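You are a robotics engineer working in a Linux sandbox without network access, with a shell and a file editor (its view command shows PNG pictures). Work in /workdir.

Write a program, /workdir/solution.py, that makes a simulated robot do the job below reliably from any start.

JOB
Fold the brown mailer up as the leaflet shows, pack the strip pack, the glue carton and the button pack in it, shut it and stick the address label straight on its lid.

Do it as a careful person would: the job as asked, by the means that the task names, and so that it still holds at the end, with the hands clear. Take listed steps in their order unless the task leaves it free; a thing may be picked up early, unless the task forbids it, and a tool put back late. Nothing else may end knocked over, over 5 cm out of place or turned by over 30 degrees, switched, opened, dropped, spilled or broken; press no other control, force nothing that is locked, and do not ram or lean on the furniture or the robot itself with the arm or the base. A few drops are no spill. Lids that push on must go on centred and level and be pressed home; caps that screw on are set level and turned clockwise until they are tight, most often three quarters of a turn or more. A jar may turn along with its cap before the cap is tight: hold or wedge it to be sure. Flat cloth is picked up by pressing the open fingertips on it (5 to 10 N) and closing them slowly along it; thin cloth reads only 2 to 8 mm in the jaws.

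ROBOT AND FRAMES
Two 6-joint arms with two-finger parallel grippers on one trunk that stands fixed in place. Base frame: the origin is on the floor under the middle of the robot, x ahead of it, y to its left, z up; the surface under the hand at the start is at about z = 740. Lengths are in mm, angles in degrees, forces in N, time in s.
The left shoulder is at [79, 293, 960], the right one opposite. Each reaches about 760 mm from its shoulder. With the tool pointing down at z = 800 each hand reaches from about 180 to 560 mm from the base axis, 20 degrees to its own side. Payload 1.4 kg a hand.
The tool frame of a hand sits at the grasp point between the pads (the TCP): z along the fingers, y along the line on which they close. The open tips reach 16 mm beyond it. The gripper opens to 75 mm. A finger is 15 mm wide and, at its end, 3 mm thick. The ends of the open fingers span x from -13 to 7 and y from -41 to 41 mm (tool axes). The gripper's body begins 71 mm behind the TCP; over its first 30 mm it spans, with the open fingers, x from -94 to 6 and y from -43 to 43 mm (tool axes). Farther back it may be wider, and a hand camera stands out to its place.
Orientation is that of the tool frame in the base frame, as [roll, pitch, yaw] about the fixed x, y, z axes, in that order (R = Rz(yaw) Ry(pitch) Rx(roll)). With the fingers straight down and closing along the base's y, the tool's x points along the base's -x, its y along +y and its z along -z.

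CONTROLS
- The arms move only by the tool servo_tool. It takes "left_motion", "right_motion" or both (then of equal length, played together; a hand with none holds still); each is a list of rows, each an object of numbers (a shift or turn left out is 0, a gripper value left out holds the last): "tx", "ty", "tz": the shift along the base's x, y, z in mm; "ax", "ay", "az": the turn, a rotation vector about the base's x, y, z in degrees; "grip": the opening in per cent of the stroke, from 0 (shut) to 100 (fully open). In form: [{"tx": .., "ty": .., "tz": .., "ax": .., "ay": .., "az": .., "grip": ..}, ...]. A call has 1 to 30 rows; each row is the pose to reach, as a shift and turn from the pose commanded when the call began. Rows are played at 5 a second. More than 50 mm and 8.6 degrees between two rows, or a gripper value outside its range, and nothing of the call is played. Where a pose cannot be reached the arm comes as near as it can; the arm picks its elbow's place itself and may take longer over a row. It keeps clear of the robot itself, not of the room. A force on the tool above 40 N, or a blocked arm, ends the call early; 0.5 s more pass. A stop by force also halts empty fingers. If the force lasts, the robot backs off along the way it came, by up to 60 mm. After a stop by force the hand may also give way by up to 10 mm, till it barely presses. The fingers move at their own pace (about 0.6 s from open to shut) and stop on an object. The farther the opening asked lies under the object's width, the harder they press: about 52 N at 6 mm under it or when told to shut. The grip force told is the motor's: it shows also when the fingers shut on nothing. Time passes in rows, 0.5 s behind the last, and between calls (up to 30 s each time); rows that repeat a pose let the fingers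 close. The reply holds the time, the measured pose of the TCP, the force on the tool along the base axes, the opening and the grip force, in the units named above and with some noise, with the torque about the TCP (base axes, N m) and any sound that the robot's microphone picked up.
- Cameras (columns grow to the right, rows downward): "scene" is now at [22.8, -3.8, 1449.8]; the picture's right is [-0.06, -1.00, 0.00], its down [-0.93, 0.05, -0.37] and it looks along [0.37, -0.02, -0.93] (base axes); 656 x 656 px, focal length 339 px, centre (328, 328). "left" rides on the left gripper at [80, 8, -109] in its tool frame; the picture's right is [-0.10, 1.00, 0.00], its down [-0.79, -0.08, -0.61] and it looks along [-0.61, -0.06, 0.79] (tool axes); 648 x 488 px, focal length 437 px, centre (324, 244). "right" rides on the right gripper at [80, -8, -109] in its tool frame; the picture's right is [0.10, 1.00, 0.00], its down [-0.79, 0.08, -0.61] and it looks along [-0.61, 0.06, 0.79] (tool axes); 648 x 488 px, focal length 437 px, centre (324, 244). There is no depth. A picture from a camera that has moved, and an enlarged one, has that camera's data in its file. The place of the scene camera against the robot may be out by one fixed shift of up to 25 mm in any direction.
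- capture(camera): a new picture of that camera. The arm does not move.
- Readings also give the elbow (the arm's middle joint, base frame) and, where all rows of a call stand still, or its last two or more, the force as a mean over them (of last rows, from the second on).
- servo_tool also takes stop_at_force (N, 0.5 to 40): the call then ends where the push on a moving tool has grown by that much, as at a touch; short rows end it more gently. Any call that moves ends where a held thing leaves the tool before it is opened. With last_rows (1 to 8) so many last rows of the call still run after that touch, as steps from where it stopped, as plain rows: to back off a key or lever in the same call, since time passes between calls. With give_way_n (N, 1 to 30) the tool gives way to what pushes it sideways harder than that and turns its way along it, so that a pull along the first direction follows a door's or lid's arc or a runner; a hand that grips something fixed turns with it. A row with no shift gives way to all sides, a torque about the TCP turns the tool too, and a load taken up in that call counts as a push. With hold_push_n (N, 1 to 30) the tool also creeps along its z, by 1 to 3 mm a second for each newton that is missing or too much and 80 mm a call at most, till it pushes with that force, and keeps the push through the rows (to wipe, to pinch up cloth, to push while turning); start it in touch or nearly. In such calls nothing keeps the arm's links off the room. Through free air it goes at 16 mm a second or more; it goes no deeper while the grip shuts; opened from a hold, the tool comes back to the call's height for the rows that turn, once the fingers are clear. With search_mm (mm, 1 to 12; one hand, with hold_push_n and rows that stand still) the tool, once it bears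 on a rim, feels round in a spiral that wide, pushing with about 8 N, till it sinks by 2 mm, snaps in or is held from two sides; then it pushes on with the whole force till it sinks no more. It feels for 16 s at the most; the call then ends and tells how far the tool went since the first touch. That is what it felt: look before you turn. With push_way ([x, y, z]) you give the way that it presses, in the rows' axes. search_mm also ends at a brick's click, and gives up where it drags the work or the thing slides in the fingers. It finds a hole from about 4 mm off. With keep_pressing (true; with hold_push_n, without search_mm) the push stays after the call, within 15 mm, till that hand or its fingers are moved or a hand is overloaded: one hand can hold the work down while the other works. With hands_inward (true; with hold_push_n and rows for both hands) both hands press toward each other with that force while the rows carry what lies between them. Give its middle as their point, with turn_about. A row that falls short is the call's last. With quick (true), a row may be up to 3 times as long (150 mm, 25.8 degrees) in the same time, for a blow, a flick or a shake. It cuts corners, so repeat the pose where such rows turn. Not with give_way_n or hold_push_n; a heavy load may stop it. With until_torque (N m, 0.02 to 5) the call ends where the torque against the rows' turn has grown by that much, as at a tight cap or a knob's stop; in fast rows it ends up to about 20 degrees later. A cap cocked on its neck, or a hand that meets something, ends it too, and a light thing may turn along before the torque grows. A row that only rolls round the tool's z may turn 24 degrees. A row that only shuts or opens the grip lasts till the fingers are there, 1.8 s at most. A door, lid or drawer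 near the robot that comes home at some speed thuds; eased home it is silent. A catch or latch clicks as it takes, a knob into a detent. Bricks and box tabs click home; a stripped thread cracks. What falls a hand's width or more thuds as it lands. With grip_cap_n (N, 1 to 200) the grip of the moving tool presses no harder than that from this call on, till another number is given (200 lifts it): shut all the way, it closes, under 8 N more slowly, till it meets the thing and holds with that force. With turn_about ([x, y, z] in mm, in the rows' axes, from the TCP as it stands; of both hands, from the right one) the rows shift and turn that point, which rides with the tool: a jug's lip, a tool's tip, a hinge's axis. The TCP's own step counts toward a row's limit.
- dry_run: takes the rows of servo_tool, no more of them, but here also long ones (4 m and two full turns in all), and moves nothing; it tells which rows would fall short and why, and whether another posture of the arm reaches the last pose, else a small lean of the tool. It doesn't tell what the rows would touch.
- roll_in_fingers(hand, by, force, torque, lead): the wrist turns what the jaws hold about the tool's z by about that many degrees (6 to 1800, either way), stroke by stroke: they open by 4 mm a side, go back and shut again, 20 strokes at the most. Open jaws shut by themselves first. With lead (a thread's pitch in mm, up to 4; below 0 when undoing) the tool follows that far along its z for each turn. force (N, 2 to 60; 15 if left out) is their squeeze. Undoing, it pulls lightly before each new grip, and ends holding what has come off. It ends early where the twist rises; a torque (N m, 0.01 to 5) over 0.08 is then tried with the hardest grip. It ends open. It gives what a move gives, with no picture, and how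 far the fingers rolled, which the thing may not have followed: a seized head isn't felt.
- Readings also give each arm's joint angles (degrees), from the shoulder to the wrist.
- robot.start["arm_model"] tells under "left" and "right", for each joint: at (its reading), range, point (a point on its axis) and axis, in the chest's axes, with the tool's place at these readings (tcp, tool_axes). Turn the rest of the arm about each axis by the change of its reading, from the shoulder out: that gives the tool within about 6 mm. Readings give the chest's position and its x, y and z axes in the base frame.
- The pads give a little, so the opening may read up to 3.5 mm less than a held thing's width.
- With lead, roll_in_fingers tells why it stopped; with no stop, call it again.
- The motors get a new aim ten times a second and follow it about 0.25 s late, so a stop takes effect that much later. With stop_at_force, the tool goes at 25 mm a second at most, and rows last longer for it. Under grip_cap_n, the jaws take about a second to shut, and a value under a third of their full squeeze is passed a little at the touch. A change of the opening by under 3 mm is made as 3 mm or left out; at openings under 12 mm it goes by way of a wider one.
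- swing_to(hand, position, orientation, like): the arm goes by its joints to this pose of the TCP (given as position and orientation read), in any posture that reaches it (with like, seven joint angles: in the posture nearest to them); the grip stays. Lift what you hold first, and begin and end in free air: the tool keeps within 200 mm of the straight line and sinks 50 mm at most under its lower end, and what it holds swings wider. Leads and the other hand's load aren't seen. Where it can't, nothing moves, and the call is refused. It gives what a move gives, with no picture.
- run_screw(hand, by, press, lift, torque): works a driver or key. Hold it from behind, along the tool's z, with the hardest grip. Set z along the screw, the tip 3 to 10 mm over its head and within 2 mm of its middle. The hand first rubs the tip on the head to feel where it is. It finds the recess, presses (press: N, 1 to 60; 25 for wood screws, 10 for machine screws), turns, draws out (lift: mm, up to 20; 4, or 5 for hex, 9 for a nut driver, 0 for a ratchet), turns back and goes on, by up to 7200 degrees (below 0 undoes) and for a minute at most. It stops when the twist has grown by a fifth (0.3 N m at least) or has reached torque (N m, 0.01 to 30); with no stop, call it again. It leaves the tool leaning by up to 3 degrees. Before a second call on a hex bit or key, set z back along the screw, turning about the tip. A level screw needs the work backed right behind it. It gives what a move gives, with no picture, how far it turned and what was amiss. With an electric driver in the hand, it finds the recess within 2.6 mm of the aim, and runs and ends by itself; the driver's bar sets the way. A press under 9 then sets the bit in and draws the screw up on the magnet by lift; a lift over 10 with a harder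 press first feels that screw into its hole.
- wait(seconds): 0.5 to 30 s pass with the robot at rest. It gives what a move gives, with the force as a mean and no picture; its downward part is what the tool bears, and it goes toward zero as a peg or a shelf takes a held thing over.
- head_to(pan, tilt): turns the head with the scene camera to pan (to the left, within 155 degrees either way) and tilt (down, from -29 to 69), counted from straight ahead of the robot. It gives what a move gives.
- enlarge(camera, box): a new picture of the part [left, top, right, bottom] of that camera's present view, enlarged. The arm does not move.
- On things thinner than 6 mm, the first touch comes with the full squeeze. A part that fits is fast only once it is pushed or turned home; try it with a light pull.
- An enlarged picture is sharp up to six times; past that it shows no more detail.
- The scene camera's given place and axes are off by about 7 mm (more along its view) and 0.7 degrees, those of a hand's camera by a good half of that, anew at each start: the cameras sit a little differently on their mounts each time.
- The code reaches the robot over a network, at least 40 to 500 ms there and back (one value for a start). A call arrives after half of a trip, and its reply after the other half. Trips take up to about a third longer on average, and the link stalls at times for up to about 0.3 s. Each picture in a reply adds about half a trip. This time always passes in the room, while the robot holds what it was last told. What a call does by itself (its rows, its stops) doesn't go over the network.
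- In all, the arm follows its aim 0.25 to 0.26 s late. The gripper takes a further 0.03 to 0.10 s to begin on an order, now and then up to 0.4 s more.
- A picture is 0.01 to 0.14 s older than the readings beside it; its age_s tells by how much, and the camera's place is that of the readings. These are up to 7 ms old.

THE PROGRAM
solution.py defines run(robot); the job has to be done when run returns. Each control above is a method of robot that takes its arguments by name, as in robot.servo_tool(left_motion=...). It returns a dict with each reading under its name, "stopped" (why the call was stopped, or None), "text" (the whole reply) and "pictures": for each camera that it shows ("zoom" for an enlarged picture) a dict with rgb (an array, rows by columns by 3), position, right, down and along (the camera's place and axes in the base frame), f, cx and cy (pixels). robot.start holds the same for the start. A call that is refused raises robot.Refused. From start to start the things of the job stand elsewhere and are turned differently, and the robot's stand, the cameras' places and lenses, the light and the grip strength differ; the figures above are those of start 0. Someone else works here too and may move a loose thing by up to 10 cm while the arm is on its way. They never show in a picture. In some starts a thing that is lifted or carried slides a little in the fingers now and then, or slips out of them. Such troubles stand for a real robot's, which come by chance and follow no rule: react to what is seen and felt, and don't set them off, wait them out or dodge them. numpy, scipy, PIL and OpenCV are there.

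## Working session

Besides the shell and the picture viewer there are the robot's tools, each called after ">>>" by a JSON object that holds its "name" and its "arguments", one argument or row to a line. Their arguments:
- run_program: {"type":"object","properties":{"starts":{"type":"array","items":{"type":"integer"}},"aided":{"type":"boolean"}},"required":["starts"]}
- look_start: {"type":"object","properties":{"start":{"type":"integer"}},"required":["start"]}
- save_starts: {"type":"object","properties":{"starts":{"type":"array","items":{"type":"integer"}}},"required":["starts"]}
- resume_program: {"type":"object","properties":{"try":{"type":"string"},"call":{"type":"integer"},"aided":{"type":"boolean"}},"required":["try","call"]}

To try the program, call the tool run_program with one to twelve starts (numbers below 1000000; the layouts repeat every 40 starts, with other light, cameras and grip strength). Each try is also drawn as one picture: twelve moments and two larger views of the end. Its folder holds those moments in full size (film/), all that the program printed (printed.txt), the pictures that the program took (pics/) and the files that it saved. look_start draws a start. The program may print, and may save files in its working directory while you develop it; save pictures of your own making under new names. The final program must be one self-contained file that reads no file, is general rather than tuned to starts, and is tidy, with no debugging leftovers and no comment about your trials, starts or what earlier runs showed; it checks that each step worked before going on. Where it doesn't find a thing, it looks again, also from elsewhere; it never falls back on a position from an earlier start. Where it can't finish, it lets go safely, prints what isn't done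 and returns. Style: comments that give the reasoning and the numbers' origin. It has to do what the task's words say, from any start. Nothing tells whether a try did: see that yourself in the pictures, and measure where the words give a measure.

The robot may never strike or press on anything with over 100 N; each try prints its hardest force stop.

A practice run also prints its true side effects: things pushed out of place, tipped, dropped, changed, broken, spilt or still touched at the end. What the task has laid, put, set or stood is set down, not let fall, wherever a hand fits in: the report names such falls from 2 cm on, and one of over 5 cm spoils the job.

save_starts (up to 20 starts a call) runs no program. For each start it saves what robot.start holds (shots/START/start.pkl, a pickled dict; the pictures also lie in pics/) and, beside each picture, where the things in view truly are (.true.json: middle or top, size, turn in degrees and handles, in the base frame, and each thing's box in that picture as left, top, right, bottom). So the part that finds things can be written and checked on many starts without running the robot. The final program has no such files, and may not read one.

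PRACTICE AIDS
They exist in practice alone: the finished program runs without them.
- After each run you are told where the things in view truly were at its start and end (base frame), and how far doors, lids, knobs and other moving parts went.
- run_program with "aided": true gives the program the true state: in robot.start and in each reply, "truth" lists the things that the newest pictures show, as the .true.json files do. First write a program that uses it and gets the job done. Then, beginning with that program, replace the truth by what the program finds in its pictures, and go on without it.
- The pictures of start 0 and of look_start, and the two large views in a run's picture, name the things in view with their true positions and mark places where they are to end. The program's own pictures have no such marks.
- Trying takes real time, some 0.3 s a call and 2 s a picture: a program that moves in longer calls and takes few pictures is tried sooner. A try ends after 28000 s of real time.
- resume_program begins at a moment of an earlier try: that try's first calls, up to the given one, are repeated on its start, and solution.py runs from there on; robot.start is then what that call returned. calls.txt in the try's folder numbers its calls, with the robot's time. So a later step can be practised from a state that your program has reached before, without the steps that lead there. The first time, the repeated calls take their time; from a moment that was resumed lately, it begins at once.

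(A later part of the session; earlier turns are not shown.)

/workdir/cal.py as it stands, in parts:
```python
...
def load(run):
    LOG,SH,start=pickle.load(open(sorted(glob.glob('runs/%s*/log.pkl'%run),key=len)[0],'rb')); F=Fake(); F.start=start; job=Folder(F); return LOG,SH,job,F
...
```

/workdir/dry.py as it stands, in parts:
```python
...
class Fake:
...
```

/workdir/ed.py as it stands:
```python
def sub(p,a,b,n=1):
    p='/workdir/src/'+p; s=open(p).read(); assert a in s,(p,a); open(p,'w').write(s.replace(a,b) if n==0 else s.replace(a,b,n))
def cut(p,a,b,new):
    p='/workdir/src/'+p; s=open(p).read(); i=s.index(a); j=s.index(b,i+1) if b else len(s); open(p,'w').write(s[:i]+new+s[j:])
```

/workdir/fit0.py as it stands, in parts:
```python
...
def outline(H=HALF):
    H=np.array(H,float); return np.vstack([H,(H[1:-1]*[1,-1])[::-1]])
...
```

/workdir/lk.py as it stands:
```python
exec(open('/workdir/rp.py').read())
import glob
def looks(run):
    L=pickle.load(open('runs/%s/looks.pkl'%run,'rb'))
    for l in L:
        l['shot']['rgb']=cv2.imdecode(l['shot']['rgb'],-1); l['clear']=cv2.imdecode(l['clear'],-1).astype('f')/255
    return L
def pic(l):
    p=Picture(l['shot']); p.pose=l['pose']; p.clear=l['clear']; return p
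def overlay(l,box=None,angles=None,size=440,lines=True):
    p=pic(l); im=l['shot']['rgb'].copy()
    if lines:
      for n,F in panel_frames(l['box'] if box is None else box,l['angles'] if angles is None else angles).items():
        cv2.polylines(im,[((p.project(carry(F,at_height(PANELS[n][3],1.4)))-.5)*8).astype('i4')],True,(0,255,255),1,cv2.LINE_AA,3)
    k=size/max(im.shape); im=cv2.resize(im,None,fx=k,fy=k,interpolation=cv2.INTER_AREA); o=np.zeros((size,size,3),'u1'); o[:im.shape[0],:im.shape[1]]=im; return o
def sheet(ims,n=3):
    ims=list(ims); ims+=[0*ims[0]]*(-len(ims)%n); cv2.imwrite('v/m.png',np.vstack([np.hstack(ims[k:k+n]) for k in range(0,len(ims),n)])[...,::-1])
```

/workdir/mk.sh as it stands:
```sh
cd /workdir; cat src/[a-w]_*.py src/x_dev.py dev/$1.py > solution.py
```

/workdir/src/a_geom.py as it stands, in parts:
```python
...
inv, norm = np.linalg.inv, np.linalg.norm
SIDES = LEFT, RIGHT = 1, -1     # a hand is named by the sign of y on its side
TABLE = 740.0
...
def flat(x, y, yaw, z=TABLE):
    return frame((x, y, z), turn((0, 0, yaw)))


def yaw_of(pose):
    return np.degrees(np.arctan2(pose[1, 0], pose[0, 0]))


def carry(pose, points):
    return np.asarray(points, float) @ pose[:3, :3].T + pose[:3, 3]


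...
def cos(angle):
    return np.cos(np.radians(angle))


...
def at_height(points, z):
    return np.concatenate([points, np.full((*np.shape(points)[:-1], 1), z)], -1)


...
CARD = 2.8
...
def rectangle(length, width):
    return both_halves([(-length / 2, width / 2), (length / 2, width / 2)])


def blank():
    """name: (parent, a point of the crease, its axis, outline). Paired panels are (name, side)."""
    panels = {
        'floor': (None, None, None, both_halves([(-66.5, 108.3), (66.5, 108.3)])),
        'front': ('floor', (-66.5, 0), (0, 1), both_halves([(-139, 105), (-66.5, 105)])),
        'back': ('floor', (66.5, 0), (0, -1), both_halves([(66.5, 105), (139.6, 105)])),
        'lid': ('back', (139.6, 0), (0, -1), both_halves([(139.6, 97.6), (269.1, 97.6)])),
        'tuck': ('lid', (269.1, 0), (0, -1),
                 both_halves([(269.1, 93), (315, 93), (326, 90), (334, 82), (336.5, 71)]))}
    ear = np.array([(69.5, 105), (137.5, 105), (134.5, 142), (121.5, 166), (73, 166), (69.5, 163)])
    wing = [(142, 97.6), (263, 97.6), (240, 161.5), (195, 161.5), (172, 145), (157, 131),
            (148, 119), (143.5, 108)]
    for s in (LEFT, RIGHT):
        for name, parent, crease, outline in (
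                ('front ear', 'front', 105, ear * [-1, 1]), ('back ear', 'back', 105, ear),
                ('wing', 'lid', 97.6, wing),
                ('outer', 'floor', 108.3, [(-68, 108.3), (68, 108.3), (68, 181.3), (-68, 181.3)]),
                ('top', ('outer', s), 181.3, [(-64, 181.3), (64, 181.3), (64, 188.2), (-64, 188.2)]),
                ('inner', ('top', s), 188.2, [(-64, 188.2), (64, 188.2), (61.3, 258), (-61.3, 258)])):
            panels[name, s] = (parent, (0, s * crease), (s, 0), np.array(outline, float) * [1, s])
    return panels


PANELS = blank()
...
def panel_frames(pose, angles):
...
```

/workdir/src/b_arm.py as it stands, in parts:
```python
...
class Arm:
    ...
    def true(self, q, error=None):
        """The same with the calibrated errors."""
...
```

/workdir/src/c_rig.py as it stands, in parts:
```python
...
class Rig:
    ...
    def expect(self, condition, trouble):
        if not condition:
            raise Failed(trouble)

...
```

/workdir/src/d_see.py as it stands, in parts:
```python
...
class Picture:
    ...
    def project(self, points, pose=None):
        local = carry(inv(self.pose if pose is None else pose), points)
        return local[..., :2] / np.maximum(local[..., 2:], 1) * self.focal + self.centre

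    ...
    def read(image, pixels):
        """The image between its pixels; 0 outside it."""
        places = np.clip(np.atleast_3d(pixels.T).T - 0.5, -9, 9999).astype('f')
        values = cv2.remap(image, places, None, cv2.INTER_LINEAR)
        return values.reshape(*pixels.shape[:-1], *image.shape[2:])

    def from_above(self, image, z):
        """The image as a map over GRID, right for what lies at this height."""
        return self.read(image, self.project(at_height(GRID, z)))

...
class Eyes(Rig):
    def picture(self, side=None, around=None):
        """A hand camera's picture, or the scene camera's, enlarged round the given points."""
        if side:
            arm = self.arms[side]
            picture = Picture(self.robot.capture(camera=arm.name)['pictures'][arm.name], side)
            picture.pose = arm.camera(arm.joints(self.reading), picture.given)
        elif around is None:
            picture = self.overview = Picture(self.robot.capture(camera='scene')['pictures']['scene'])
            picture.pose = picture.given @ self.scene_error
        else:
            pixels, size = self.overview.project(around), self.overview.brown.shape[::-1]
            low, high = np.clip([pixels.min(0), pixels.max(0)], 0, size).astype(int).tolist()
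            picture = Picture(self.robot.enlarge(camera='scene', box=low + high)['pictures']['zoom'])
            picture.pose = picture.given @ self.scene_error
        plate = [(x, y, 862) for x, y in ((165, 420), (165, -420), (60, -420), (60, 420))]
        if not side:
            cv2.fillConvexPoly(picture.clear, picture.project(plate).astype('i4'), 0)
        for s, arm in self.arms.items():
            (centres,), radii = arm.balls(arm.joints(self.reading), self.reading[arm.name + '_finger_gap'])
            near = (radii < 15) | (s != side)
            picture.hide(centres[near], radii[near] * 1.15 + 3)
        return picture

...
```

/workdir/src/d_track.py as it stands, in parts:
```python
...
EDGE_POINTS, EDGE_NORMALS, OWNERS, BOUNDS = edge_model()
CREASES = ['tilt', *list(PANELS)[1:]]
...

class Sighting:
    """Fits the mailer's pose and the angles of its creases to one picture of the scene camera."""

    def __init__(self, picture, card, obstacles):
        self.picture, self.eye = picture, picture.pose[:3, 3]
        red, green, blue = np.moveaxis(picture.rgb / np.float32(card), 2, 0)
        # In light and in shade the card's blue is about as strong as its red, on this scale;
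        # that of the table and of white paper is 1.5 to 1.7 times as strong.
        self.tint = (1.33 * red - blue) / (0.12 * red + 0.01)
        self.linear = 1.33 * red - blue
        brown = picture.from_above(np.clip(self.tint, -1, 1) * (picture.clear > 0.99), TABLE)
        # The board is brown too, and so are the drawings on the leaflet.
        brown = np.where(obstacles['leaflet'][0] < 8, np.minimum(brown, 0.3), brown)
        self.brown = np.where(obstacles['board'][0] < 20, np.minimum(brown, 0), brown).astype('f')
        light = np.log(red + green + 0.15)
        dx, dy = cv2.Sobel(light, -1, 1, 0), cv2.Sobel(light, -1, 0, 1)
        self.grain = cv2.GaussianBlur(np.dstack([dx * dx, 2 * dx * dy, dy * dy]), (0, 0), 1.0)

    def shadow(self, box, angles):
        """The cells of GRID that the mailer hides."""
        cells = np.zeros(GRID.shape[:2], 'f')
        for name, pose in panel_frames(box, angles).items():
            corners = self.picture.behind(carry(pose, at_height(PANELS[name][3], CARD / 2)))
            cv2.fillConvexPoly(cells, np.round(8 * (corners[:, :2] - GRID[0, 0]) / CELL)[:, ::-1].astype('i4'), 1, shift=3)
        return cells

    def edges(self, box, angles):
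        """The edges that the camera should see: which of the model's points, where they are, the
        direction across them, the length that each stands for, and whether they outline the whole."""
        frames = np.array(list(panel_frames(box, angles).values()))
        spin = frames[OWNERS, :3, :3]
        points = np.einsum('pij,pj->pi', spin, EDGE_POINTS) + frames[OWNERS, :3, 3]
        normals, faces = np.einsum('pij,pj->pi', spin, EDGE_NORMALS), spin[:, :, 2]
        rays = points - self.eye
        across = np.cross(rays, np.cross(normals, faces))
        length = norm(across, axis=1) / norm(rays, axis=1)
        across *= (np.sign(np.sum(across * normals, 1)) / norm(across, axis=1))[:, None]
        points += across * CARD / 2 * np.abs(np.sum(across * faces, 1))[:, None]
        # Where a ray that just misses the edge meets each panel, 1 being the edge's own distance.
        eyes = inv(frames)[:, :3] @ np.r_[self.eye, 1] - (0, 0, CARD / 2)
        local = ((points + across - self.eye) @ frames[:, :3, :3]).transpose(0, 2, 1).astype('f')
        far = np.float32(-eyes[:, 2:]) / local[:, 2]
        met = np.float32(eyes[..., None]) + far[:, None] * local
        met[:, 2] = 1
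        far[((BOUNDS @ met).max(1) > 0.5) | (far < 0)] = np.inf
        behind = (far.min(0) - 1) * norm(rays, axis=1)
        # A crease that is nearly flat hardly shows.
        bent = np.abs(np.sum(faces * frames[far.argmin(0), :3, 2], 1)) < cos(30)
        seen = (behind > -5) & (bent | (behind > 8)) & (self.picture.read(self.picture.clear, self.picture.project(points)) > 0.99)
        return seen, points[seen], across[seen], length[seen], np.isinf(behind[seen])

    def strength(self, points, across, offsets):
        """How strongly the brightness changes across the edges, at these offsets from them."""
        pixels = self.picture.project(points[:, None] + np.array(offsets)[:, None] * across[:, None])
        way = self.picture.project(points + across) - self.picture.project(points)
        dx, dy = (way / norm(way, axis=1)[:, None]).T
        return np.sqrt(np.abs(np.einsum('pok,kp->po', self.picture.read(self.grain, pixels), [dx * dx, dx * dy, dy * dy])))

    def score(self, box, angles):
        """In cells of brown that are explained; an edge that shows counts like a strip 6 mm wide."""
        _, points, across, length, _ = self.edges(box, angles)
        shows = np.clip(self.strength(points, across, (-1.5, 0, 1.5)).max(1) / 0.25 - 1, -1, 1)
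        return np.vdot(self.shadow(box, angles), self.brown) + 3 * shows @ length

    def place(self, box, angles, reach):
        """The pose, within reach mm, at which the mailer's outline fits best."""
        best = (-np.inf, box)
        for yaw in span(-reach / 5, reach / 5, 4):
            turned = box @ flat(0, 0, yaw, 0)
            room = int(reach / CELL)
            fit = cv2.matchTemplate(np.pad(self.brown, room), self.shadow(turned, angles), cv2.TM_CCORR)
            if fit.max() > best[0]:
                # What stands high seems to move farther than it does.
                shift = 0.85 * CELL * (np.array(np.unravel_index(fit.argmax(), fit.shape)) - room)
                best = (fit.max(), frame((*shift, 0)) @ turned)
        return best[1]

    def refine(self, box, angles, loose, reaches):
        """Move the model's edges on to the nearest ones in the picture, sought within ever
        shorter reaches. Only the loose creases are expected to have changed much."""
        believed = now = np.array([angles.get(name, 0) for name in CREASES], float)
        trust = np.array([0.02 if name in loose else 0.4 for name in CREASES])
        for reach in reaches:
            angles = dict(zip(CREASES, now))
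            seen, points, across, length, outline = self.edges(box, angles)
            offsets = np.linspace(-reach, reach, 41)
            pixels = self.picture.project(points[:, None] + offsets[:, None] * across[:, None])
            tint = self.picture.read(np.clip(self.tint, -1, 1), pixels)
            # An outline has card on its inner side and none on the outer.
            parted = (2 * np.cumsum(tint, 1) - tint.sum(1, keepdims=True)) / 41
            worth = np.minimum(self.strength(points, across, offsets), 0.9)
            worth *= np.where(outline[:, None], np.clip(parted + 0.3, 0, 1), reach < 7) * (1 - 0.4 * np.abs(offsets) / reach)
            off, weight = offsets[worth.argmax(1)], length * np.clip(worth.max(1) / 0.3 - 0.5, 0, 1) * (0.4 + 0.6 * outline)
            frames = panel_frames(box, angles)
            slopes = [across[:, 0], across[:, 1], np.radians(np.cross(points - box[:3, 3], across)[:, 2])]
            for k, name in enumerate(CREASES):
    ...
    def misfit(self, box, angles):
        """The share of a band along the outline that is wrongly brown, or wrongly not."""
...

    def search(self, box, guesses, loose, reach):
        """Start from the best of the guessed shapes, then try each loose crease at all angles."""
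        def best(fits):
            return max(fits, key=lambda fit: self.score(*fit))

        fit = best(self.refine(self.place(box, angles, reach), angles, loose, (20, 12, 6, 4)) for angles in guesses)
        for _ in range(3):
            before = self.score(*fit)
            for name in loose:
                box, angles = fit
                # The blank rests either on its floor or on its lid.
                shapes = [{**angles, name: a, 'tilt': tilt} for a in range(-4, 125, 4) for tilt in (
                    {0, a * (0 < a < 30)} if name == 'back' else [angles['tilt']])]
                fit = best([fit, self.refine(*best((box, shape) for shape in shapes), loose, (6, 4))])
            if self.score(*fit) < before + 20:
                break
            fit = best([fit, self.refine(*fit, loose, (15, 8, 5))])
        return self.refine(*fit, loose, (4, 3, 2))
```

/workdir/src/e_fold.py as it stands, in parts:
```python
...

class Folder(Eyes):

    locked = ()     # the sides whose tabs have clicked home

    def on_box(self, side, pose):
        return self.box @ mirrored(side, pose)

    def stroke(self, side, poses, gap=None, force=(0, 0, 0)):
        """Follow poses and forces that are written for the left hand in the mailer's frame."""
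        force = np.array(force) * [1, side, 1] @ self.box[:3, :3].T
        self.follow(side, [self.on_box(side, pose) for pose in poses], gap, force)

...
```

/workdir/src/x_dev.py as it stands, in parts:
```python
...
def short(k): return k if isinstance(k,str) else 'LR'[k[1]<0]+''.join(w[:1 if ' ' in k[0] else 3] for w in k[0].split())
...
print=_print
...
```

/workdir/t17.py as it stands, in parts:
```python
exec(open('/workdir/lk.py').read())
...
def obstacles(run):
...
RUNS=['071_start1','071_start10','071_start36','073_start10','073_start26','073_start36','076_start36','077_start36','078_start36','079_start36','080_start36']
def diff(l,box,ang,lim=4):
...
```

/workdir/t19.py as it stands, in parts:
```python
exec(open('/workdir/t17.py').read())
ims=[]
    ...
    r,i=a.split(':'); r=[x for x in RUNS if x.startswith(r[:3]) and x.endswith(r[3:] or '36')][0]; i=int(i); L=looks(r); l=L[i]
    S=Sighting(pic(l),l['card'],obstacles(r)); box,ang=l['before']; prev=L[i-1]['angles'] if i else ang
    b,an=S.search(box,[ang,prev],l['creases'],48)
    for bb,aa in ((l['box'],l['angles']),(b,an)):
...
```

View /workdir/v/m.png

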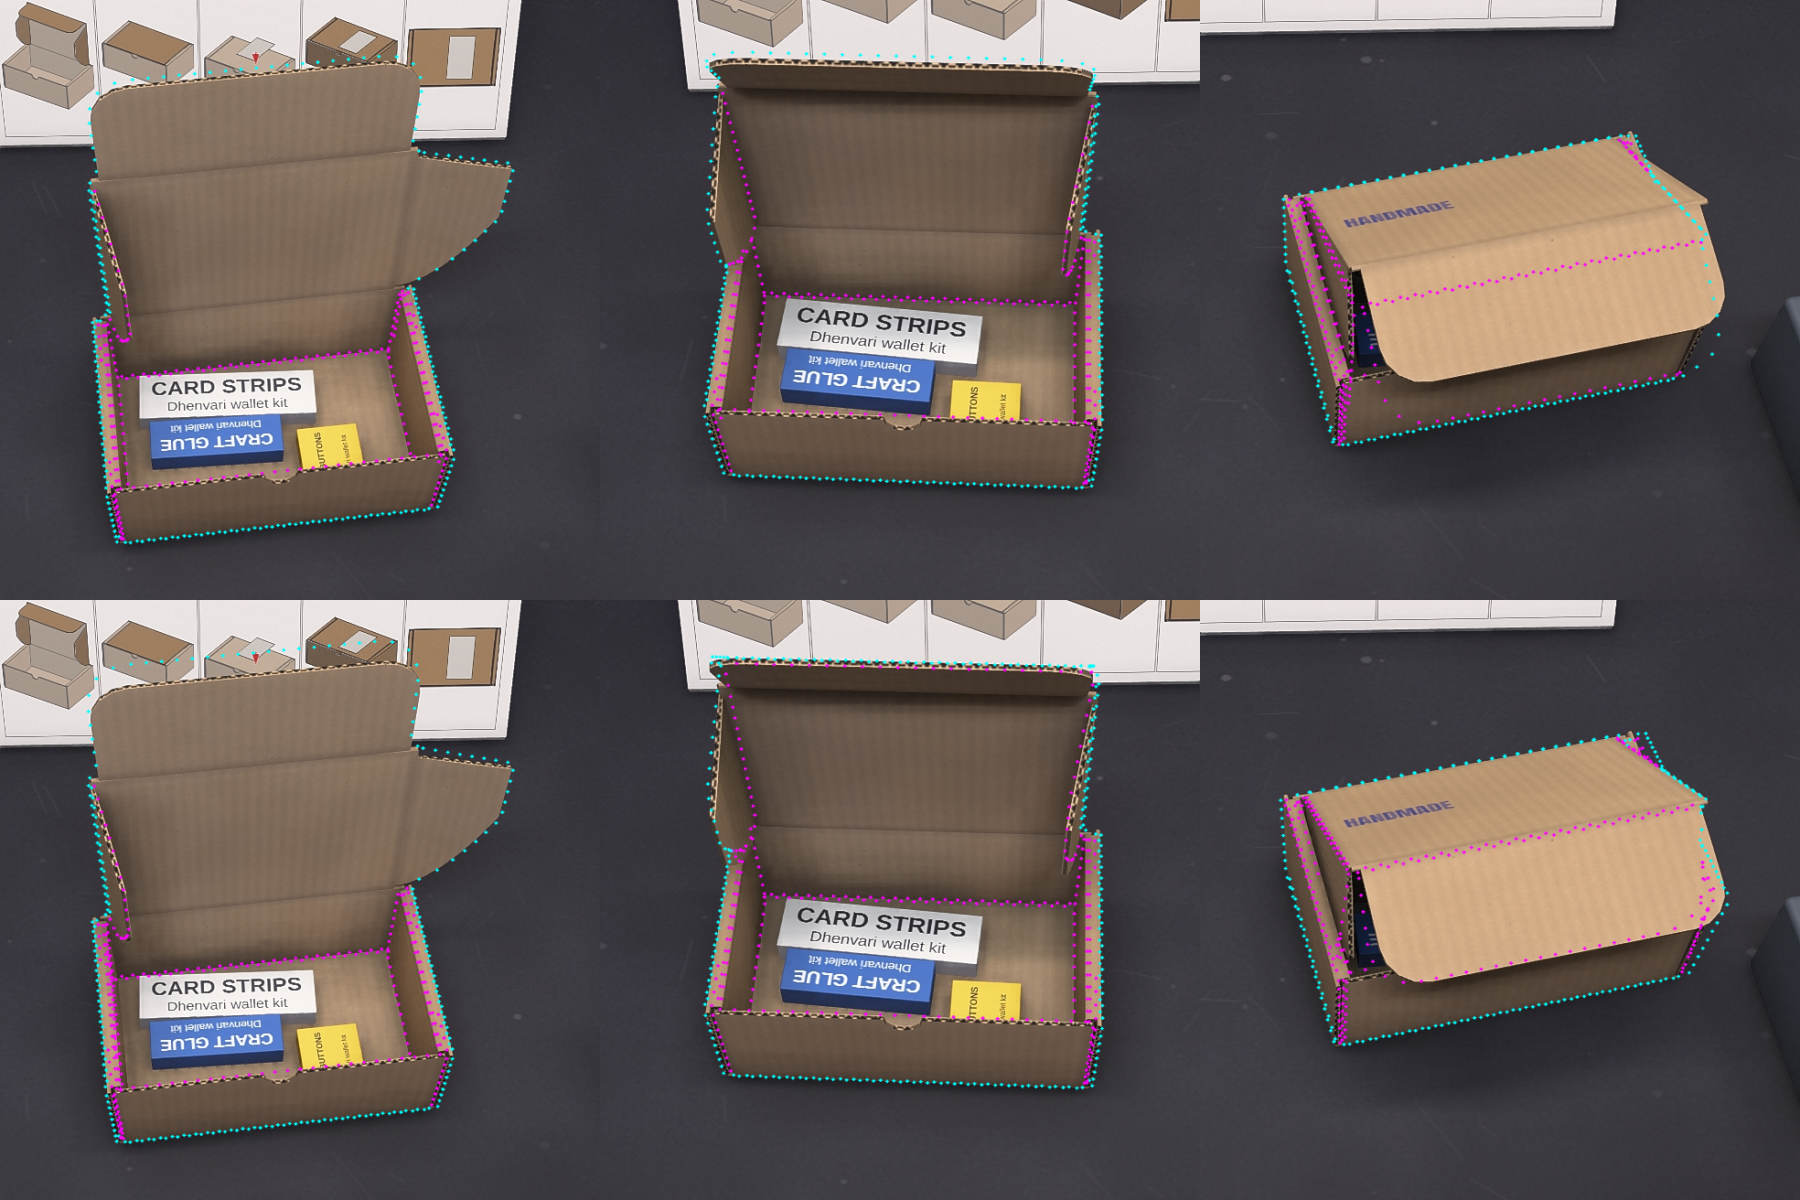

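```bash
cd /workdir; python3 - <<'E'
import json,glob
for f in glob.glob('shots/36/pics/*.true.json'):
    T=json.load(open(f)); T=T if isinstance(T,list) else T.get('things',T)
    for t in T:
        if 'mailer' in t['name']: print(f[-18:],{k:v for k,v in t.items() if k not in('box',)})
E
cat > t20.py <<'E'
exec(open('/workdir/t17.py').read())
# mean signed offset of each panel's outline edges, with the true pose
import collections
for r in sys.argv[1:]:
  O=obstacles(r); acc=collections.defaultdict(list)
  for i,l in enumerate(looks(r)):
    if l['angles'].get('back',0)<60 or l['angles'].get('lid',0)>2.5 or abs(l['angles'].get('tuck',0))>2: continue
    S=Sighting(pic(l),l['card'],O); seen,P,A,Ln,o=S.edges(l['box'],l['angles'])
    if S.misfit(l['box'],l['angles'])>.03: continue
    off=np.linspace(-6,6,49); v=S.picture.read(S.linear,S.picture.project(P[:,None]+off[:,None]*A[:,None])); g=v[:,:-4]-v[:,4:]; d=off[2:-2][g.argmax(1)]
    for k,n,x,oo,p,gg in zip(OWNERS[seen],EDGE_NORMALS[seen],d,o,P,g.max(1)):
        if oo and gg>.05: acc[short(list(PANELS)[k]),int(round(n[0])),int(round(n[1]))].append(x)
  pr(r,' '.join('%s(%d,%d)%.1f'%(*k,np.median(v)) for k,v in sorted(acc.items()) if len(v)>25))
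E
python3 t20.py 071_start1 071_start10 073_start36 080_start36
```

```text
00_scene.true.json {'name': 'brown mailer', 'centre': [365.0, -1.0, 741.0], 'size': [216.0, 133.0, 3.0], 'yaw': -83.0, 'tilt': 0, 'foot_top_z': [740.0, 743.0]}
00_scene.true.json {'name': 'brown mailer inside', 'top': [369.0, 0.0, 743.0], 'size': [172.0, 106.0], 'yaw': -83.0}
00_scene.true.json {'name': 'brown mailer right front ear', 'centre': [280.0, -147.0, 741.0], 'handles': [[287.0, -171.0, 741.0]], 'moves': 'turns', 'axis': [-0.99, -0.12, 0.0], 'pivot': [274.0, -117.0, 741.0], 'now': -0.0, 'shut_open': [90.0, 0.0]}
00_scene.true.json {'name': 'brown mailer right outer wall', 'centre': [382.0, -145.0, 741.0], 'moves': 'turns', 'axis': [-0.99, -0.12, 0.0], 'pivot': [378.0, -108.0, 741.0], 'now': 0.0, 'shut_open': [90.0, 0.0]}
00_scene.true.json {'name': 'brown mailer front wall', 'centre': [263.0, -13.0, 741.0], 'moves': 'turns', 'axis': [-0.12, 0.99, 0.0], 'pivot': [299.0, -9.0, 741.0], 'now': 0.0, 'shut_open': [90.0, 0.0]}
00_scene.true.json {'name': 'brown mailer right wall top', 'centre': [387.0, -184.0, 741.0], 'moves': 'turns', 'axis': [-0.99, -0.12, 0.0], 'pivot': [386.0, -181.0, 741.0], 'now': 0.0, 'shut_open': [90.0, 0.0]}
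00_scene.true.json {'name': 'brown mailer right inner wall', 'centre': [391.0, -223.0, 741.0], 'handles': [[395.0, -251.0, 741.0]], 'moves': 'turns', 'axis': [-0.99, -0.12, 0.0], 'pivot': [387.0, -188.0, 741.0], 'now': 0.0, 'shut_open': [90.0, 0.0]}
00_scene.true.json {'name': 'brown mailer right back ear', 'centre': [482.0, -123.0, 741.0], 'handles': [[481.0, -147.0, 741.0]], 'moves': 'turns', 'axis': [-0.99, -0.12, 0.0], 'pivot': [480.0, -93.0, 741.0], 'now': 0.0, 'shut_open': [90.0, 0.0]}
00_scene.true.json {'name': 'brown mailer back wall', 'centre': [467.0, 11.0, 741.0], 'moves': 'turns', 'axis': [0.12, -0.99, 0.0], 'pivot': [431.0, 7.0, 741.0], 'now': -0.0, 'shut_open': [90.0, 0.0]}
00_scene.true.json {'name': 'brown mailer left front ear', 'centre': [248.0, 121.0, 741.0], 'handles': [[249.0, 146.0, 741.0]], 'moves': 'turns', 'axis': [0.99, 0.12, 0.0], 'pivot': [249.0, 91.0, 741.0], 'now': -0.0, 'shut_open': [90.0, 0.0]}
00_scene.true.json {'name': 'brown mailer left outer wall', 'centre': [348.0, 143.0, 741.0], 'moves': 'turns', 'axis': [0.99, 0.12, 0.0], 'pivot': [352.0, 107.0, 741.0], 'now': 0.0, 'shut_open': [90.0, 0.0]}
00_right.true.json {'name': 'brown mailer', 'centre': [365.0, -1.0, 741.0], 'size': [216.0, 133.0, 3.0], 'yaw': -83.0, 'tilt': 0, 'foot_top_z': [740.0, 743.0]}
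00_right.true.json {'name': 'brown mailer inside', 'top': [369.0, 0.0, 743.0], 'size': [172.0, 106.0], 'yaw': -83.0}
00_right.true.json {'name': 'brown mailer right front ear', 'centre': [280.0, -147.0, 741.0], 'handles': [[287.0, -171.0, 741.0]], 'moves': 'turns', 'axis': [-0.99, -0.12, 0.0], 'pivot': [274.0, -117.0, 741.0], 'now': -0.0, 'shut_open': [90.0, 0.0]}
00_right.true.json {'name': 'brown mailer right outer wall', 'centre': [382.0, -145.0, 741.0], 'moves': 'turns', 'axis': [-0.99, -0.12, 0.0], 'pivot': [378.0, -108.0, 741.0], 'now': 0.0, 'shut_open': [90.0, 0.0]}
00_right.true.json {'name': 'brown mailer front wall', 'centre': [263.0, -13.0, 741.0], 'moves': 'turns', 'axis': [-0.12, 0.99, 0.0], 'pivot': [299.0, -9.0, 741.0], 'now': 0.0, 'shut_open': [90.0, 0.0]}
00_right.true.json {'name': 'brown mailer right wall top', 'centre': [387.0, -184.0, 741.0], 'moves': 'turns', 'axis': [-0.99, -0.12, 0.0], 'pivot': [386.0, -181.0, 741.0], 'now': 0.0, 'shut_open': [90.0, 0.0]}
00_right.true.json {'name': 'brown mailer right inner wall', 'centre': [391.0, -223.0, 741.0], 'handles': [[395.0, -251.0, 741.0]], 'moves': 'turns', 'axis': [-0.99, -0.12, 0.0], 'pivot': [387.0, -188.0, 741.0], 'now': 0.0, 'shut_open': [90.0, 0.0]}
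00_right.true.json {'name': 'brown mailer right back ear', 'centre': [482.0, -123.0, 741.0], 'handles': [[481.0, -147.0, 741.0]], 'moves': 'turns', 'axis': [-0.99, -0.12, 0.0], 'pivot': [480.0, -93.0, 741.0], 'now': 0.0, 'shut_open': [90.0, 0.0]}
00_right.true.json {'name': 'brown mailer back wall', 'centre': [467.0, 11.0, 741.0], 'moves': 'turns', 'axis': [0.12, -0.99, 0.0], 'pivot': [431.0, 7.0, 741.0], 'now': -0.0, 'shut_open': [90.0, 0.0]}
00_right.true.json {'name': 'brown mailer left front ear', 'centre': [248.0, 121.0, 741.0], 'handles': [[249.0, 146.0, 741.0]], 'moves': 'turns', 'axis': [0.99, 0.12, 0.0], 'pivot': [249.0, 91.0, 741.0], 'now': -0.0, 'shut_open': [90.0, 0.0]}
00_right.true.json {'name': 'brown mailer left outer wall', 'centre': [348.0, 143.0, 741.0], 'moves': 'turns', 'axis': [0.99, 0.12, 0.0], 'pivot': [352.0, 107.0, 741.0], 'now': 0.0, 'shut_open': [90.0, 0.0]}
000_left.true.json {'name': 'brown mailer', 'centre': [365.0, -1.0, 741.0], 'size': [216.0, 133.0, 3.0], 'yaw': -83.0, 'tilt': 0, 'foot_top_z': [740.0, 743.0]}
000_left.true.json {'name': 'brown mailer inside', 'top': [369.0, 0.0, 743.0], 'size': [172.0, 106.0], 'yaw': -83.0}
000_left.true.json {'name': 'brown mailer right front ear', 'centre': [280.0, -147.0, 741.0], 'handles': [[287.0, -171.0, 741.0]], 'moves': 'turns', 'axis': [-0.99, -0.12, 0.0], 'pivot': [274.0, -117.0, 741.0], 'now': -0.0, 'shut_open': [90.0, 0.0]}
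000_left.true.json {'name': 'brown mailer right outer wall', 'centre': [382.0, -145.0, 741.0], 'moves': 'turns', 'axis': [-0.99, -0.12, 0.0], 'pivot': [378.0, -108.0, 741.0], 'now': 0.0, 'shut_open': [90.0, 0.0]}
000_left.true.json {'name': 'brown mailer front wall', 'centre': [263.0, -13.0, 741.0], 'moves': 'turns', 'axis': [-0.12, 0.99, 0.0], 'pivot': [299.0, -9.0, 741.0], 'now': 0.0, 'shut_open': [90.0, 0.0]}
000_left.true.json {'name': 'brown mailer right wall top', 'centre': [387.0, -184.0, 741.0], 'moves': 'turns', 'axis': [-0.99, -0.12, 0.0], 'pivot': [386.0, -181.0, 741.0], 'now': 0.0, 'shut_open': [90.0, 0.0]}
000_left.true.json {'name': 'brown mailer right inner wall', 'centre': [391.0, -223.0, 741.0], 'handles': [[395.0, -251.0, 741.0]], 'moves': 'turns', 'axis': [-0.99, -0.12, 0.0], 'pivot': [387.0, -188.0, 741.0], 'now': 0.0, 'shut_open': [90.0, 0.0]}
000_left.true.json {'name': 'brown mailer right back ear', 'centre': [482.0, -123.0, 741.0], 'handles': [[481.0, -147.0, 741.0]], 'moves': 'turns', 'axis': [-0.99, -0.12, 0.0], 'pivot': [480.0, -93.0, 741.0], 'now': 0.0, 'shut_open': [90.0, 0.0]}
000_left.true.json {'name': 'brown mailer back wall', 'centre': [467.0, 11.0, 741.0], 'moves': 'turns', 'axis': [0.12, -0.99, 0.0], 'pivot': [431.0, 7.0, 741.0], 'now': -0.0, 'shut_open': [90.0, 0.0]}
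000_left.true.json {'name': 'brown mailer left front ear', 'centre': [248.0, 121.0, 741.0], 'handles': [[249.0, 146.0, 741.0]], 'moves': 'turns', 'axis': [0.99, 0.12, 0.0], 'pivot': [249.0, 91.0, 741.0], 'now': -0.0, 'shut_open': [90.0, 0.0]}
000_left.true.json {'name': 'brown mailer left outer wall', 'centre': [348.0, 143.0, 741.0], 'moves': 'turns', 'axis': [0.99, 0.12, 0.0], 'pivot': [352.0, 107.0, 741.0], 'now': 0.0, 'shut_open': [90.0, 0.0]}
071_start1 Lbe(0,1)0.6 Lbe(1,0)0.5 Lfe(-1,0)-1.2 Lfe(0,1)2.2 Linn(-1,0)-1.8 Linn(0,1)1.6 Linn(1,0)1.2 Lout(1,0)1.2 Lwin(-1,1)-0.5 Lwin(0,1)0.0 Lwin(1,0)0.2 Rbe(-1,0)-0.5 Rbe(0,-1)0.8 Rbe(1,0)0.5 Rfe(-1,0)-1.2 Rfe(0,-1)1.0 Rinn(-1,0)-1.1 Rinn(0,-1)1.8 Rinn(1,0)0.8 Rout(1,0)1.0 Rwin(-1,-1)-1.2 Rwin(0,-1)-1.6 Rwin(1,0)0.0 front(-1,0)-1.5 tuck(0,-1)-2.2 tuck(0,1)1.0 tuck(1,0)-0.2
071_start10 Lbe(0,1)1.0 Lbe(1,0)-0.8 Lfe(-1,0)0.2 Lfe(0,1)0.2 Linn(-1,0)-0.5 Linn(0,1)0.2 Linn(1,0)-0.5 Lout(-1,0)0.0 Lout(1,0)-0.5 Lwin(-1,0)0.5 Lwin(-1,1)0.5 Lwin(0,1)-0.2 Lwin(1,0)-2.0 Rbe(-1,0)-0.2 Rbe(0,-1)1.0 Rbe(1,0)-0.5 Rfe(-1,0)-0.5 Rfe(0,-1)1.2 Rinn(-1,0)-1.2 Rinn(0,-1)1.0 Rinn(1,0)0.0 Rout(-1,0)-0.8 Rout(1,0)0.2 Rwin(-1,-1)0.0 Rwin(-1,0)0.0 Rwin(0,-1)-0.8 Rwin(1,0)-1.5 floor(-1,0)-4.1 front(-1,0)-0.2 lid(0,1)0.8 tuck(0,-1)-0.8 tuck(0,1)-0.2 tuck(1,0)-2.2
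073_start36 Lbe(1,0)-1.0 Linn(-1,0)-0.5 Linn(0,1)0.8 Linn(1,0)0.2 Lout(-1,0)-0.2 Lout(1,0)0.8 Lwin(-1,1)0.0 Lwin(0,1)-0.2 Lwin(1,0)-1.5 Rbe(-1,0)0.0 Rbe(0,-1)1.5 Rbe(1,0)-0.8 Rinn(-1,0)-0.5 Rinn(0,-1)1.0 Rinn(1,0)0.5 Rout(-1,0)-0.5 Rout(1,0)0.5 Rwin(-1,-1)0.2 Rwin(0,-1)-0.2 Rwin(1,0)-1.5 back(0,1)1.0 floor(-1,0)0.2 front(-1,0)-0.8 tuck(0,-1)-0.2 tuck(0,1)-0.8 tuck(1,0)-2.2
080_start36 Lout(-1,0)-0.8 Lout(0,1)-0.8 Ltop(0,-1)0.2 Lwin(1,0)-1.2 Rout(-1,0)-1.0 Rout(0,-1)-0.5 Rtop(0,1)0.5 Rwin(-1,-1)0.0 Rwin(0,-1)-0.5 Rwin(1,0)-1.8 floor(-1,0)0.2 front(1,0)-0.5 tuck(0,-1)-0.5 tuck(0,1)-0.5 tuck(1,0)-2.5
```

```bash
cd /workdir; python3 - <<'E'
exec(open('/workdir/ed.py').read())
sub('a_geom.py',"(334, 82), (336.5, 71)","(333, 82), (335.5, 71)")
sub('d_track.py',"""    def __init__(self, picture, card, obstacles):
        self.picture, self.eye = picture, picture.pose[:3, 3]
""","""    def __init__(self, picture, card, obstacles, fixed):
        self.picture, self.eye, self.fixed = picture, picture.pose[:3, 3], fixed
""")
sub('d_track.py',"""        self.tint = (1.33 * red - blue) / (0.12 * red + 0.01)
        self.linear = 1.33 * red - blue
        brown = picture.from_above(np.clip(self.tint, -1, 1) * (picture.clear > 0.99), TABLE)
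""","""        self.tint = np.clip((1.33 * red - blue) / (0.12 * red + 0.01), -1, 1)
        brown = picture.from_above(self.tint * (picture.clear > 0.99), TABLE)
""")
sub('d_track.py',"np.clip(self.tint, -1, 1), pixels","self.tint, pixels")
sub('d_track.py',"""        trust = np.array([0.02 if name in loose else 0.4 for name in CREASES])
""","""        trust = np.array([0.02 if name in loose else 5 if name in self.fixed else 0.4 for name in CREASES])
""")
open('/workdir/src/d_track.py','a').write('''

class Watcher(Eyes):

    locked = ()     # the sides whose tabs have clicked home
    seen = {}       # the creases' angles at the last look

    def look(self, *creases):
        """Find the mailer's pose and shape anew; the named creases are those just worked on."""
        fixed = [name for name in CREASES[1:] if name[-1] in self.locked and name[0] != 'wing'
                 or name in ('front', 'back') and len(self.locked) == 2]
        free = [name for name in CREASES[1:] if name not in fixed and name[0] != 'inner']
        fixed += [name for name in free if abs(self.angles.get(name, 0)) < 3]
        # Work on its ears pushes the front wall about, and its edge lies against card.
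        loose = [name for name in free if name in creases or name == 'front' and self.angles.get(name, 0) > 50]
        guesses = [self.angles, self.seen][:1 + bool(creases)]
        guesses = [{**angles, 'tilt': tilt} for angles in guesses
                   for tilt in {0, angles.get('back', 0) * (3 < angles.get('back', 0) < 30)}]
        corners = np.vstack([carry(pose, at_height(PANELS[name][3], 0)) for angles in guesses
                             for name, pose in panel_frames(self.box, angles).items()])
        fits = []
        for reach, names in ((50, loose), (130, loose), (130, free), (260, free)):
            picture = self.picture(around=corners + at_height(rectangle(2 * reach, 2 * reach), 0)[:, None])
            sighting = Sighting(picture, self.cards[None], self.obstacles, fixed)
            fit = sighting.search(self.box, guesses, names, reach)
            fits.append((sighting.misfit(*fit), *fit))
            if fits[-1][0] < 0.012 * len(fits):
                break
        misfit, box, angles = min(fits, key=lambda fit: fit[0])
        self.expect(misfit < 0.1, 'the mailer is not to be made out')
        self.box, self.angles, self.seen, self.misfit = box, angles, dict(angles), [fit[0] for fit in fits]
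''')
sub('d_see.py',"pixels, size = self.overview.project(around),","pixels, size = self.overview.project(np.reshape(around, (-1, 3))),")
sub('e_fold.py',"""class Folder(Eyes):

    locked = ()     # the sides whose tabs have clicked home
""","""class Folder(Watcher):
""")
E
cat > t18.py <<'E'
exec(open('/workdir/t17.py').read())
mode=sys.argv[1]; rng=np.random.default_rng(1)
for r in sys.argv[2:] or RUNS:
    O=obstacles(r); L=looks(r); out=[]; T=[]
    for i,l in enumerate(L):
        J=Watcher(Fake()); J.box,J.angles=l['before']; J.seen=L[i-1]['angles'] if i else J.angles; J.cards={None:l['card']}; J.obstacles=O; J.picture=lambda **k:pic(l)
        J.locked=[s for s in SIDES if l['angles'].get(('top',s),0)>76 and l['angles'].get(('inner',s),0)>85]
        if mode=='m': J.box=l['box']@flat(*rng.uniform(-70,70,2),rng.uniform(-20,20),0)
        t=time.time()
        try: J.look(*l['creases'])
        except Failed: pr(r,i,'LOST'); continue
        T.append(time.time()-t); b,a=J.box,J.angles
        for x in (a,l['angles']):
            for s in SIDES: x['top',s]=x.get(('top',s),0)+x.pop(('inner',s),0)
        d=inv(l['box'])@b; m=min(J.misfit); out.append(m)
        if a['tilt']>3: d[0,3]+=66*(1-cos(a['tilt'])); l['angles']['tilt']=a['tilt']
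        if norm(d[:2,3])>2.5 or abs(yaw_of(d))>1 or max(abs(v-l['angles'].get(k,0)) for k,v in a.items())>7 or m>.01:
            pr(r,i,[short(c) for c in l['creases']],np.round(1000*np.array(J.misfit)),diff(l,b,a,7),flush=True)
        for s in SIDES: l['angles']['inner',s]=max(0,l['angles']['top',s]-81); l['angles']['top',s]-=l['angles']['inner',s]
    pr(r,len(L),'t %.1f max %.1f'%(np.mean(T),max(T)),'mis med %.3f'%np.median(out))
E
sh mk.sh g4; export OMP_NUM_THREADS=1 OPENBLAS_NUM_THREADS=1; (python3 t18.py m 071_start1 071_start10 071_start36 073_start10 073_start26 073_start36 > v/a.txt &  python3 t18.py m 076_start36 077_start36 078_start36 079_start36 080_start36 > v/b.txt; wait); cat v/a.txt v/b.txt
```

```text
071_start1 10 ['back'] [20. 20.]   0.2   1.9 -0.4 Rbe -18>0
071_start1 11 [] [6.]   0.7   1.0 -0.1 Lbe -18>-6
071_start1 16 ['front'] [2.]  -2.8   0.8  0.0 
071_start1 18 t 0.8 max 2.6 mis med 0.001
071_start10 6 ['back'] [8.]   0.1  -0.3  0.0 Rbe -12>-0
071_start10 7 [] [6.]  -1.0  -0.4  0.2 Lbe -12>-1
071_start10 11 ['front'] [33. 12.]  -4.6   0.7 -0.3 
071_start10 12 ['front'] [3.]  -0.8  -0.2  0.3 front 80>67 Lfe -11>0 Rfe -11>1
071_start10 16 ['Rbe'] [0.]   0.2  -0.4  0.0 Lfe 67>84
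071_start10 26 ['Lout', 'Ltop', 'Linn'] [0.]  -0.9   0.0  0.0 Lfe 85>74
071_start10 27 ['Lout', 'Ltop', 'Linn'] [0.]  -0.8  -0.2 -0.0 Lout 64>35
071_start10 30 ['Lout', 'Ltop', 'Linn'] [0.]  -0.9   0.2  0.4 Lout 66>36
071_start10 33 ['Lout', 'Ltop', 'Linn'] [0.]  -0.3  -0.2 -0.1 Lout 66>34
071_start10 34 t 1.0 max 2.1 mis med 0.000
071_start36 5 ['back'] [13. 13.]  -0.5  -0.1  0.2 Lbe -14>-0 Rbe -14>-0
071_start36 10 t 0.8 max 2.1 mis med 0.001
073_start10 7 t 0.5 max 0.9 mis med 0.001
073_start26 6 t 0.8 max 1.0 mis med 0.001
073_start36 6 ['back'] [14. 13.]  -0.4  -0.5  0.1 Lbe -14>-0 Rbe -14>-0
073_start36 14 ['Lfe'] [34. 35. 30.]  -2.2  -0.5 -0.0 front 65>75 Lout 0>9 Ltop 0>-8 Rout 0>8
073_start36 23 ['Lout', 'Ltop', 'Linn'] [0.]  -0.4   0.3 -0.0 front 90>65
073_start36 24 LOST
073_start36 25 ['Lout', 'Ltop', 'Linn'] [2.]   1.9   1.8  0.0 Lout 51>34 Ltop 78>248
073_start36 26 ['Lout', 'Ltop', 'Linn'] [4.]   1.9   0.9  0.4 Lout 51>42 Ltop 78>190
073_start36 27 ['Lout', 'Ltop', 'Linn'] [2.]   1.9   2.2  0.4 Lout 51>40 Ltop 78>189
073_start36 28 t 1.3 max 9.9 mis med 0.000
076_start36 1 ['Lout', 'Ltop', 'Linn'] [0.] -14.1   0.8 -1.7 
076_start36 8 ['Lout', 'Ltop', 'Linn'] [0.]  -0.6   0.7  0.1 front 89>65
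076_start36 13 ['Rout', 'Rtop', 'Rinn'] [0.]  -0.1  -0.9  0.2 Rfe 89>73
076_start36 17 t 1.3 max 2.7 mis med 0.000
077_start36 8 [] [49. 49.  1.]  -0.5  -0.1  0.0 Lfe 85>113 Lbe 86>32 Ltop 111>159
077_start36 13 t 2.0 max 11.2 mis med 0.000
078_start36 1 [] [49. 49.  1.]  -0.1  -0.6  0.0 Lbe 86>7 Ltop 111>158
078_start36 3 ['Rout', 'Rtop', 'Rinn'] [12. 12.]  -0.7  -0.5  0.3 back 79>70 Rfe 89>75
078_start36 7 ['Rout', 'Rtop', 'Rinn'] [0.]  -0.4  -0.4 -0.0 Rfe 26>90
078_start36 10 ['Rout', 'Rtop', 'Rinn'] [9.]  -5.8  -0.7  0.2 Rout 11>20 Rtop 55>43
078_start36 13 t 2.1 max 8.9 mis med 0.000
079_start36 4 ['Rout', 'Rtop', 'Rinn'] [8.]  -0.4  -0.4  0.1 front 91>69
079_start36 7 t 0.7 max 1.3 mis med 0.000
080_start36 9 ['tuck'] [0.]  -0.7  -0.1 -0.0 tuck 29>47
080_start36 23 ['lid'] [7.]   0.9   0.3  0.2 lid 65>55 tuck 50>81 Lwin 89>82
080_start36 24 t 0.7 max 3.0 mis med 0.000
```

```bash
cd /workdir; python3 - <<'E'
exec(open('/workdir/ed.py').read())
sub('d_track.py',"""        points += across * CARD""","""        # Both edges of a panel that is seen edge-on fall on one line in the picture.
        length *= np.minimum(0.5 + 4 * np.abs(np.sum(faces * rays, 1)) / norm(rays, axis=1), 1)
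        points += across * CARD""")
cut('d_track.py',"    def score(","    def place(",'''    def covers(self, box, angles):
        return np.vdot(self.shadow(box, angles), self.brown)

    def score(self, box, angles):
        """In cells of brown that are covered; an edge that shows counts like a strip 6 mm wide."""
        _, points, across, length, _ = self.edges(box, angles)
        shows = np.clip(self.strength(points, across, (-1.5, 0, 1.5)).max(1) / 0.25 - 1, -1, 1)
        return self.covers(box, angles) + 3 * shows @ length

''')
cut('d_track.py',"    def search(","class Watcher",'''    def search(self, box, guesses, loose, doubtful, reach):
        """Start from the best of the guessed shapes, then try each loose crease at all angles.
        Doubtful creases are changed only where that clearly mends the outline."""
        def best(fits):
            return max(fits, key=lambda fit: self.score(*fit))

        fit = best(self.refine(self.place(box, angles, reach), angles, loose, (20, 12, 6, 4)) for angles in guesses)
        for _ in range(3):
            before = self.score(*fit)
            for name in loose:
                shape = best((fit[0], shape) for shape in shapes(fit[1], name))
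                fit = best([fit, self.refine(*shape, loose, (6, 4))])
            for name in doubtful:
                shape = max(((fit[0], shape) for shape in shapes(fit[1], name)), key=lambda fit: self.covers(*fit))
                if self.covers(*shape) > self.covers(*fit) + 25:
                    fit = self.refine(*shape, [*loose, name], (6, 4))
            if self.score(*fit) < before + 20:
                break
            fit = best([fit, self.refine(*fit, loose, (15, 8, 5))])
        return self.refine(*fit, loose, (4, 3, 2))


''')
sub('d_track.py',"class Sighting:",'''def shapes(angles, name):
    """The mailer's shapes with one crease at all angles."""
    if name == 'back':
        # The blank rests either on its floor or on its lid.
        return [{**angles, name: a, 'tilt': tilt} for a in range(0, 125, 4) for tilt in {0, a * (a < 30)}]
    if name[0] == 'top':
        # The two creases of the narrow top cannot be told apart.
        return [{**angles, name: a * 0.45, ('inner', name[1]): a * 0.55} for a in range(0, 190, 5)]
    return [{**angles, name: a} for a in range(-12, 125, 4)]


class Sighting:''')
sub('d_track.py',"abs(self.angles.get(name, 0)) < 3]","abs(self.angles.get(name, 0)) < 3 and 'ear' not in name[0]]")
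sub('d_track.py',"for reach, names in ((50, loose), (130, loose), (130, free), (260, free)):","for reach, doubtful in ((50, []), (130, free), (260, free)):")
sub('d_track.py',"guesses, names, reach)","guesses, loose, doubtful, reach)")
E
sh mk.sh g4; export OMP_NUM_THREADS=1 OPENBLAS_NUM_THREADS=1; (python3 t18.py m 071_start1 071_start10 071_start36 073_start10 073_start26 073_start36 > v/a.txt &  python3 t18.py m 076_start36 077_start36 078_start36 079_start36 080_start36 > v/b.txt; wait); cat v/a.txt v/b.txt
sed -i "s/obstacles(r)); box/obstacles(r),()); box/; s/l\['creases'\],48/l['creases'],[],48/" t19.py; python3 t19.py 073:14 0711:16 078:10
```

```text
071_start1 10 ['back'] [20.  0.]   0.5   2.2 -0.4 Lbe -4>-17
071_start1 11 [] [6.]   0.6   1.0 -0.1 Lbe -18>-6
071_start1 16 ['front'] [2.]  -2.7   0.9 -0.0 
071_start1 18 t 0.7 max 3.0 mis med 0.001
071_start10 6 ['back'] [1.]   0.1  -0.3  0.0 Lbe -1>-11
071_start10 7 [] [4.]  -0.9  -0.4  0.2 Lbe -12>-3
071_start10 16 ['Rbe'] [0.]   0.2  -0.4  0.0 Lfe 67>84
071_start10 26 ['Lout', 'Ltop', 'Linn'] [0.]  -0.7  -0.6  0.2 Lfe 85>74
071_start10 27 ['Lout', 'Ltop', 'Linn'] [0.]  -0.8  -0.2 -0.0 Lout 64>35
071_start10 30 ['Lout', 'Ltop', 'Linn'] [0.]  -1.0  -0.3  0.5 Lout 66>38
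071_start10 31 ['Ltop', 'Linn'] [4.]  -1.0   0.6 -0.1 Ltop 62>176
071_start10 33 ['Lout', 'Ltop', 'Linn'] [0.]  -0.4  -0.9  0.0 Lout 66>36
071_start10 34 t 0.8 max 2.1 mis med 0.000
071_start36 5 ['back'] [11.]  -0.4  -0.0  0.2 Lbe -14>-2 Rbe -14>-3
071_start36 10 t 0.5 max 0.9 mis med 0.001
073_start10 7 t 0.4 max 0.8 mis med 0.001
073_start26 6 t 0.6 max 0.9 mis med 0.001
073_start36 17 ['back'] [0.]  -0.6   0.1  0.1 Rfe 81>88
073_start36 24 LOST
073_start36 25 ['Lout', 'Ltop', 'Linn'] [0.]   1.9   2.5  0.1 Lout 51>41 Ltop 78>89
073_start36 26 ['Lout', 'Ltop', 'Linn'] [0.]   2.0   1.8  0.2 Lout 51>41 Ltop 78>91
073_start36 27 ['Lout', 'Ltop', 'Linn'] [0.]   2.0   2.2  0.2 Lout 51>42 Ltop 78>91
073_start36 28 t 0.6 max 1.6 mis med 0.000
076_start36 1 ['Lout', 'Ltop', 'Linn'] [0.] -14.1   0.8 -1.7 
076_start36 13 ['Rout', 'Rtop', 'Rinn'] [0.]  -0.1  -0.9  0.2 Rfe 89>72
076_start36 17 t 0.9 max 2.0 mis med 0.000
077_start36 8 [] [49.  1.]  -0.5   0.2  0.0 Lfe 85>33 Lbe 86>33 Ltop 111>179
077_start36 13 t 1.1 max 2.4 mis med 0.000
078_start36 1 [] [49.  0.]  -0.2  -0.1  0.0 Lfe 85>25 Lbe 86>31 Ltop 111>177
078_start36 3 ['Rout', 'Rtop', 'Rinn'] [12. 12.]  -0.7  -0.6  0.3 back 79>71 Rfe 89>75
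078_start36 7 ['Rout', 'Rtop', 'Rinn'] [0.]  -0.4  -0.3 -0.0 Rfe 26>90
078_start36 13 t 1.4 max 3.9 mis med 0.000
079_start36 7 t 0.6 max 1.0 mis med 0.000
080_start36 9 ['tuck'] [0.]  -0.7  -0.2  0.0 tuck 29>56
080_start36 10 [] [27. 27. 28.]  -0.4  -0.4 -0.2 
080_start36 23 ['lid'] [7.]   0.9   0.4  0.2 lid 65>55 tuck 50>81 Lwin 89>82
080_start36 24 t 0.4 max 1.8 mis med 0.000
073:14 {'Rout': (0, 3), 'front': (65, 3)}
0711:16 {}
078:10 {'Rout': (10, 3), 'front': (63, 0), 'Rtop': (55, 3), 'Rinn': (0, 0)}
```

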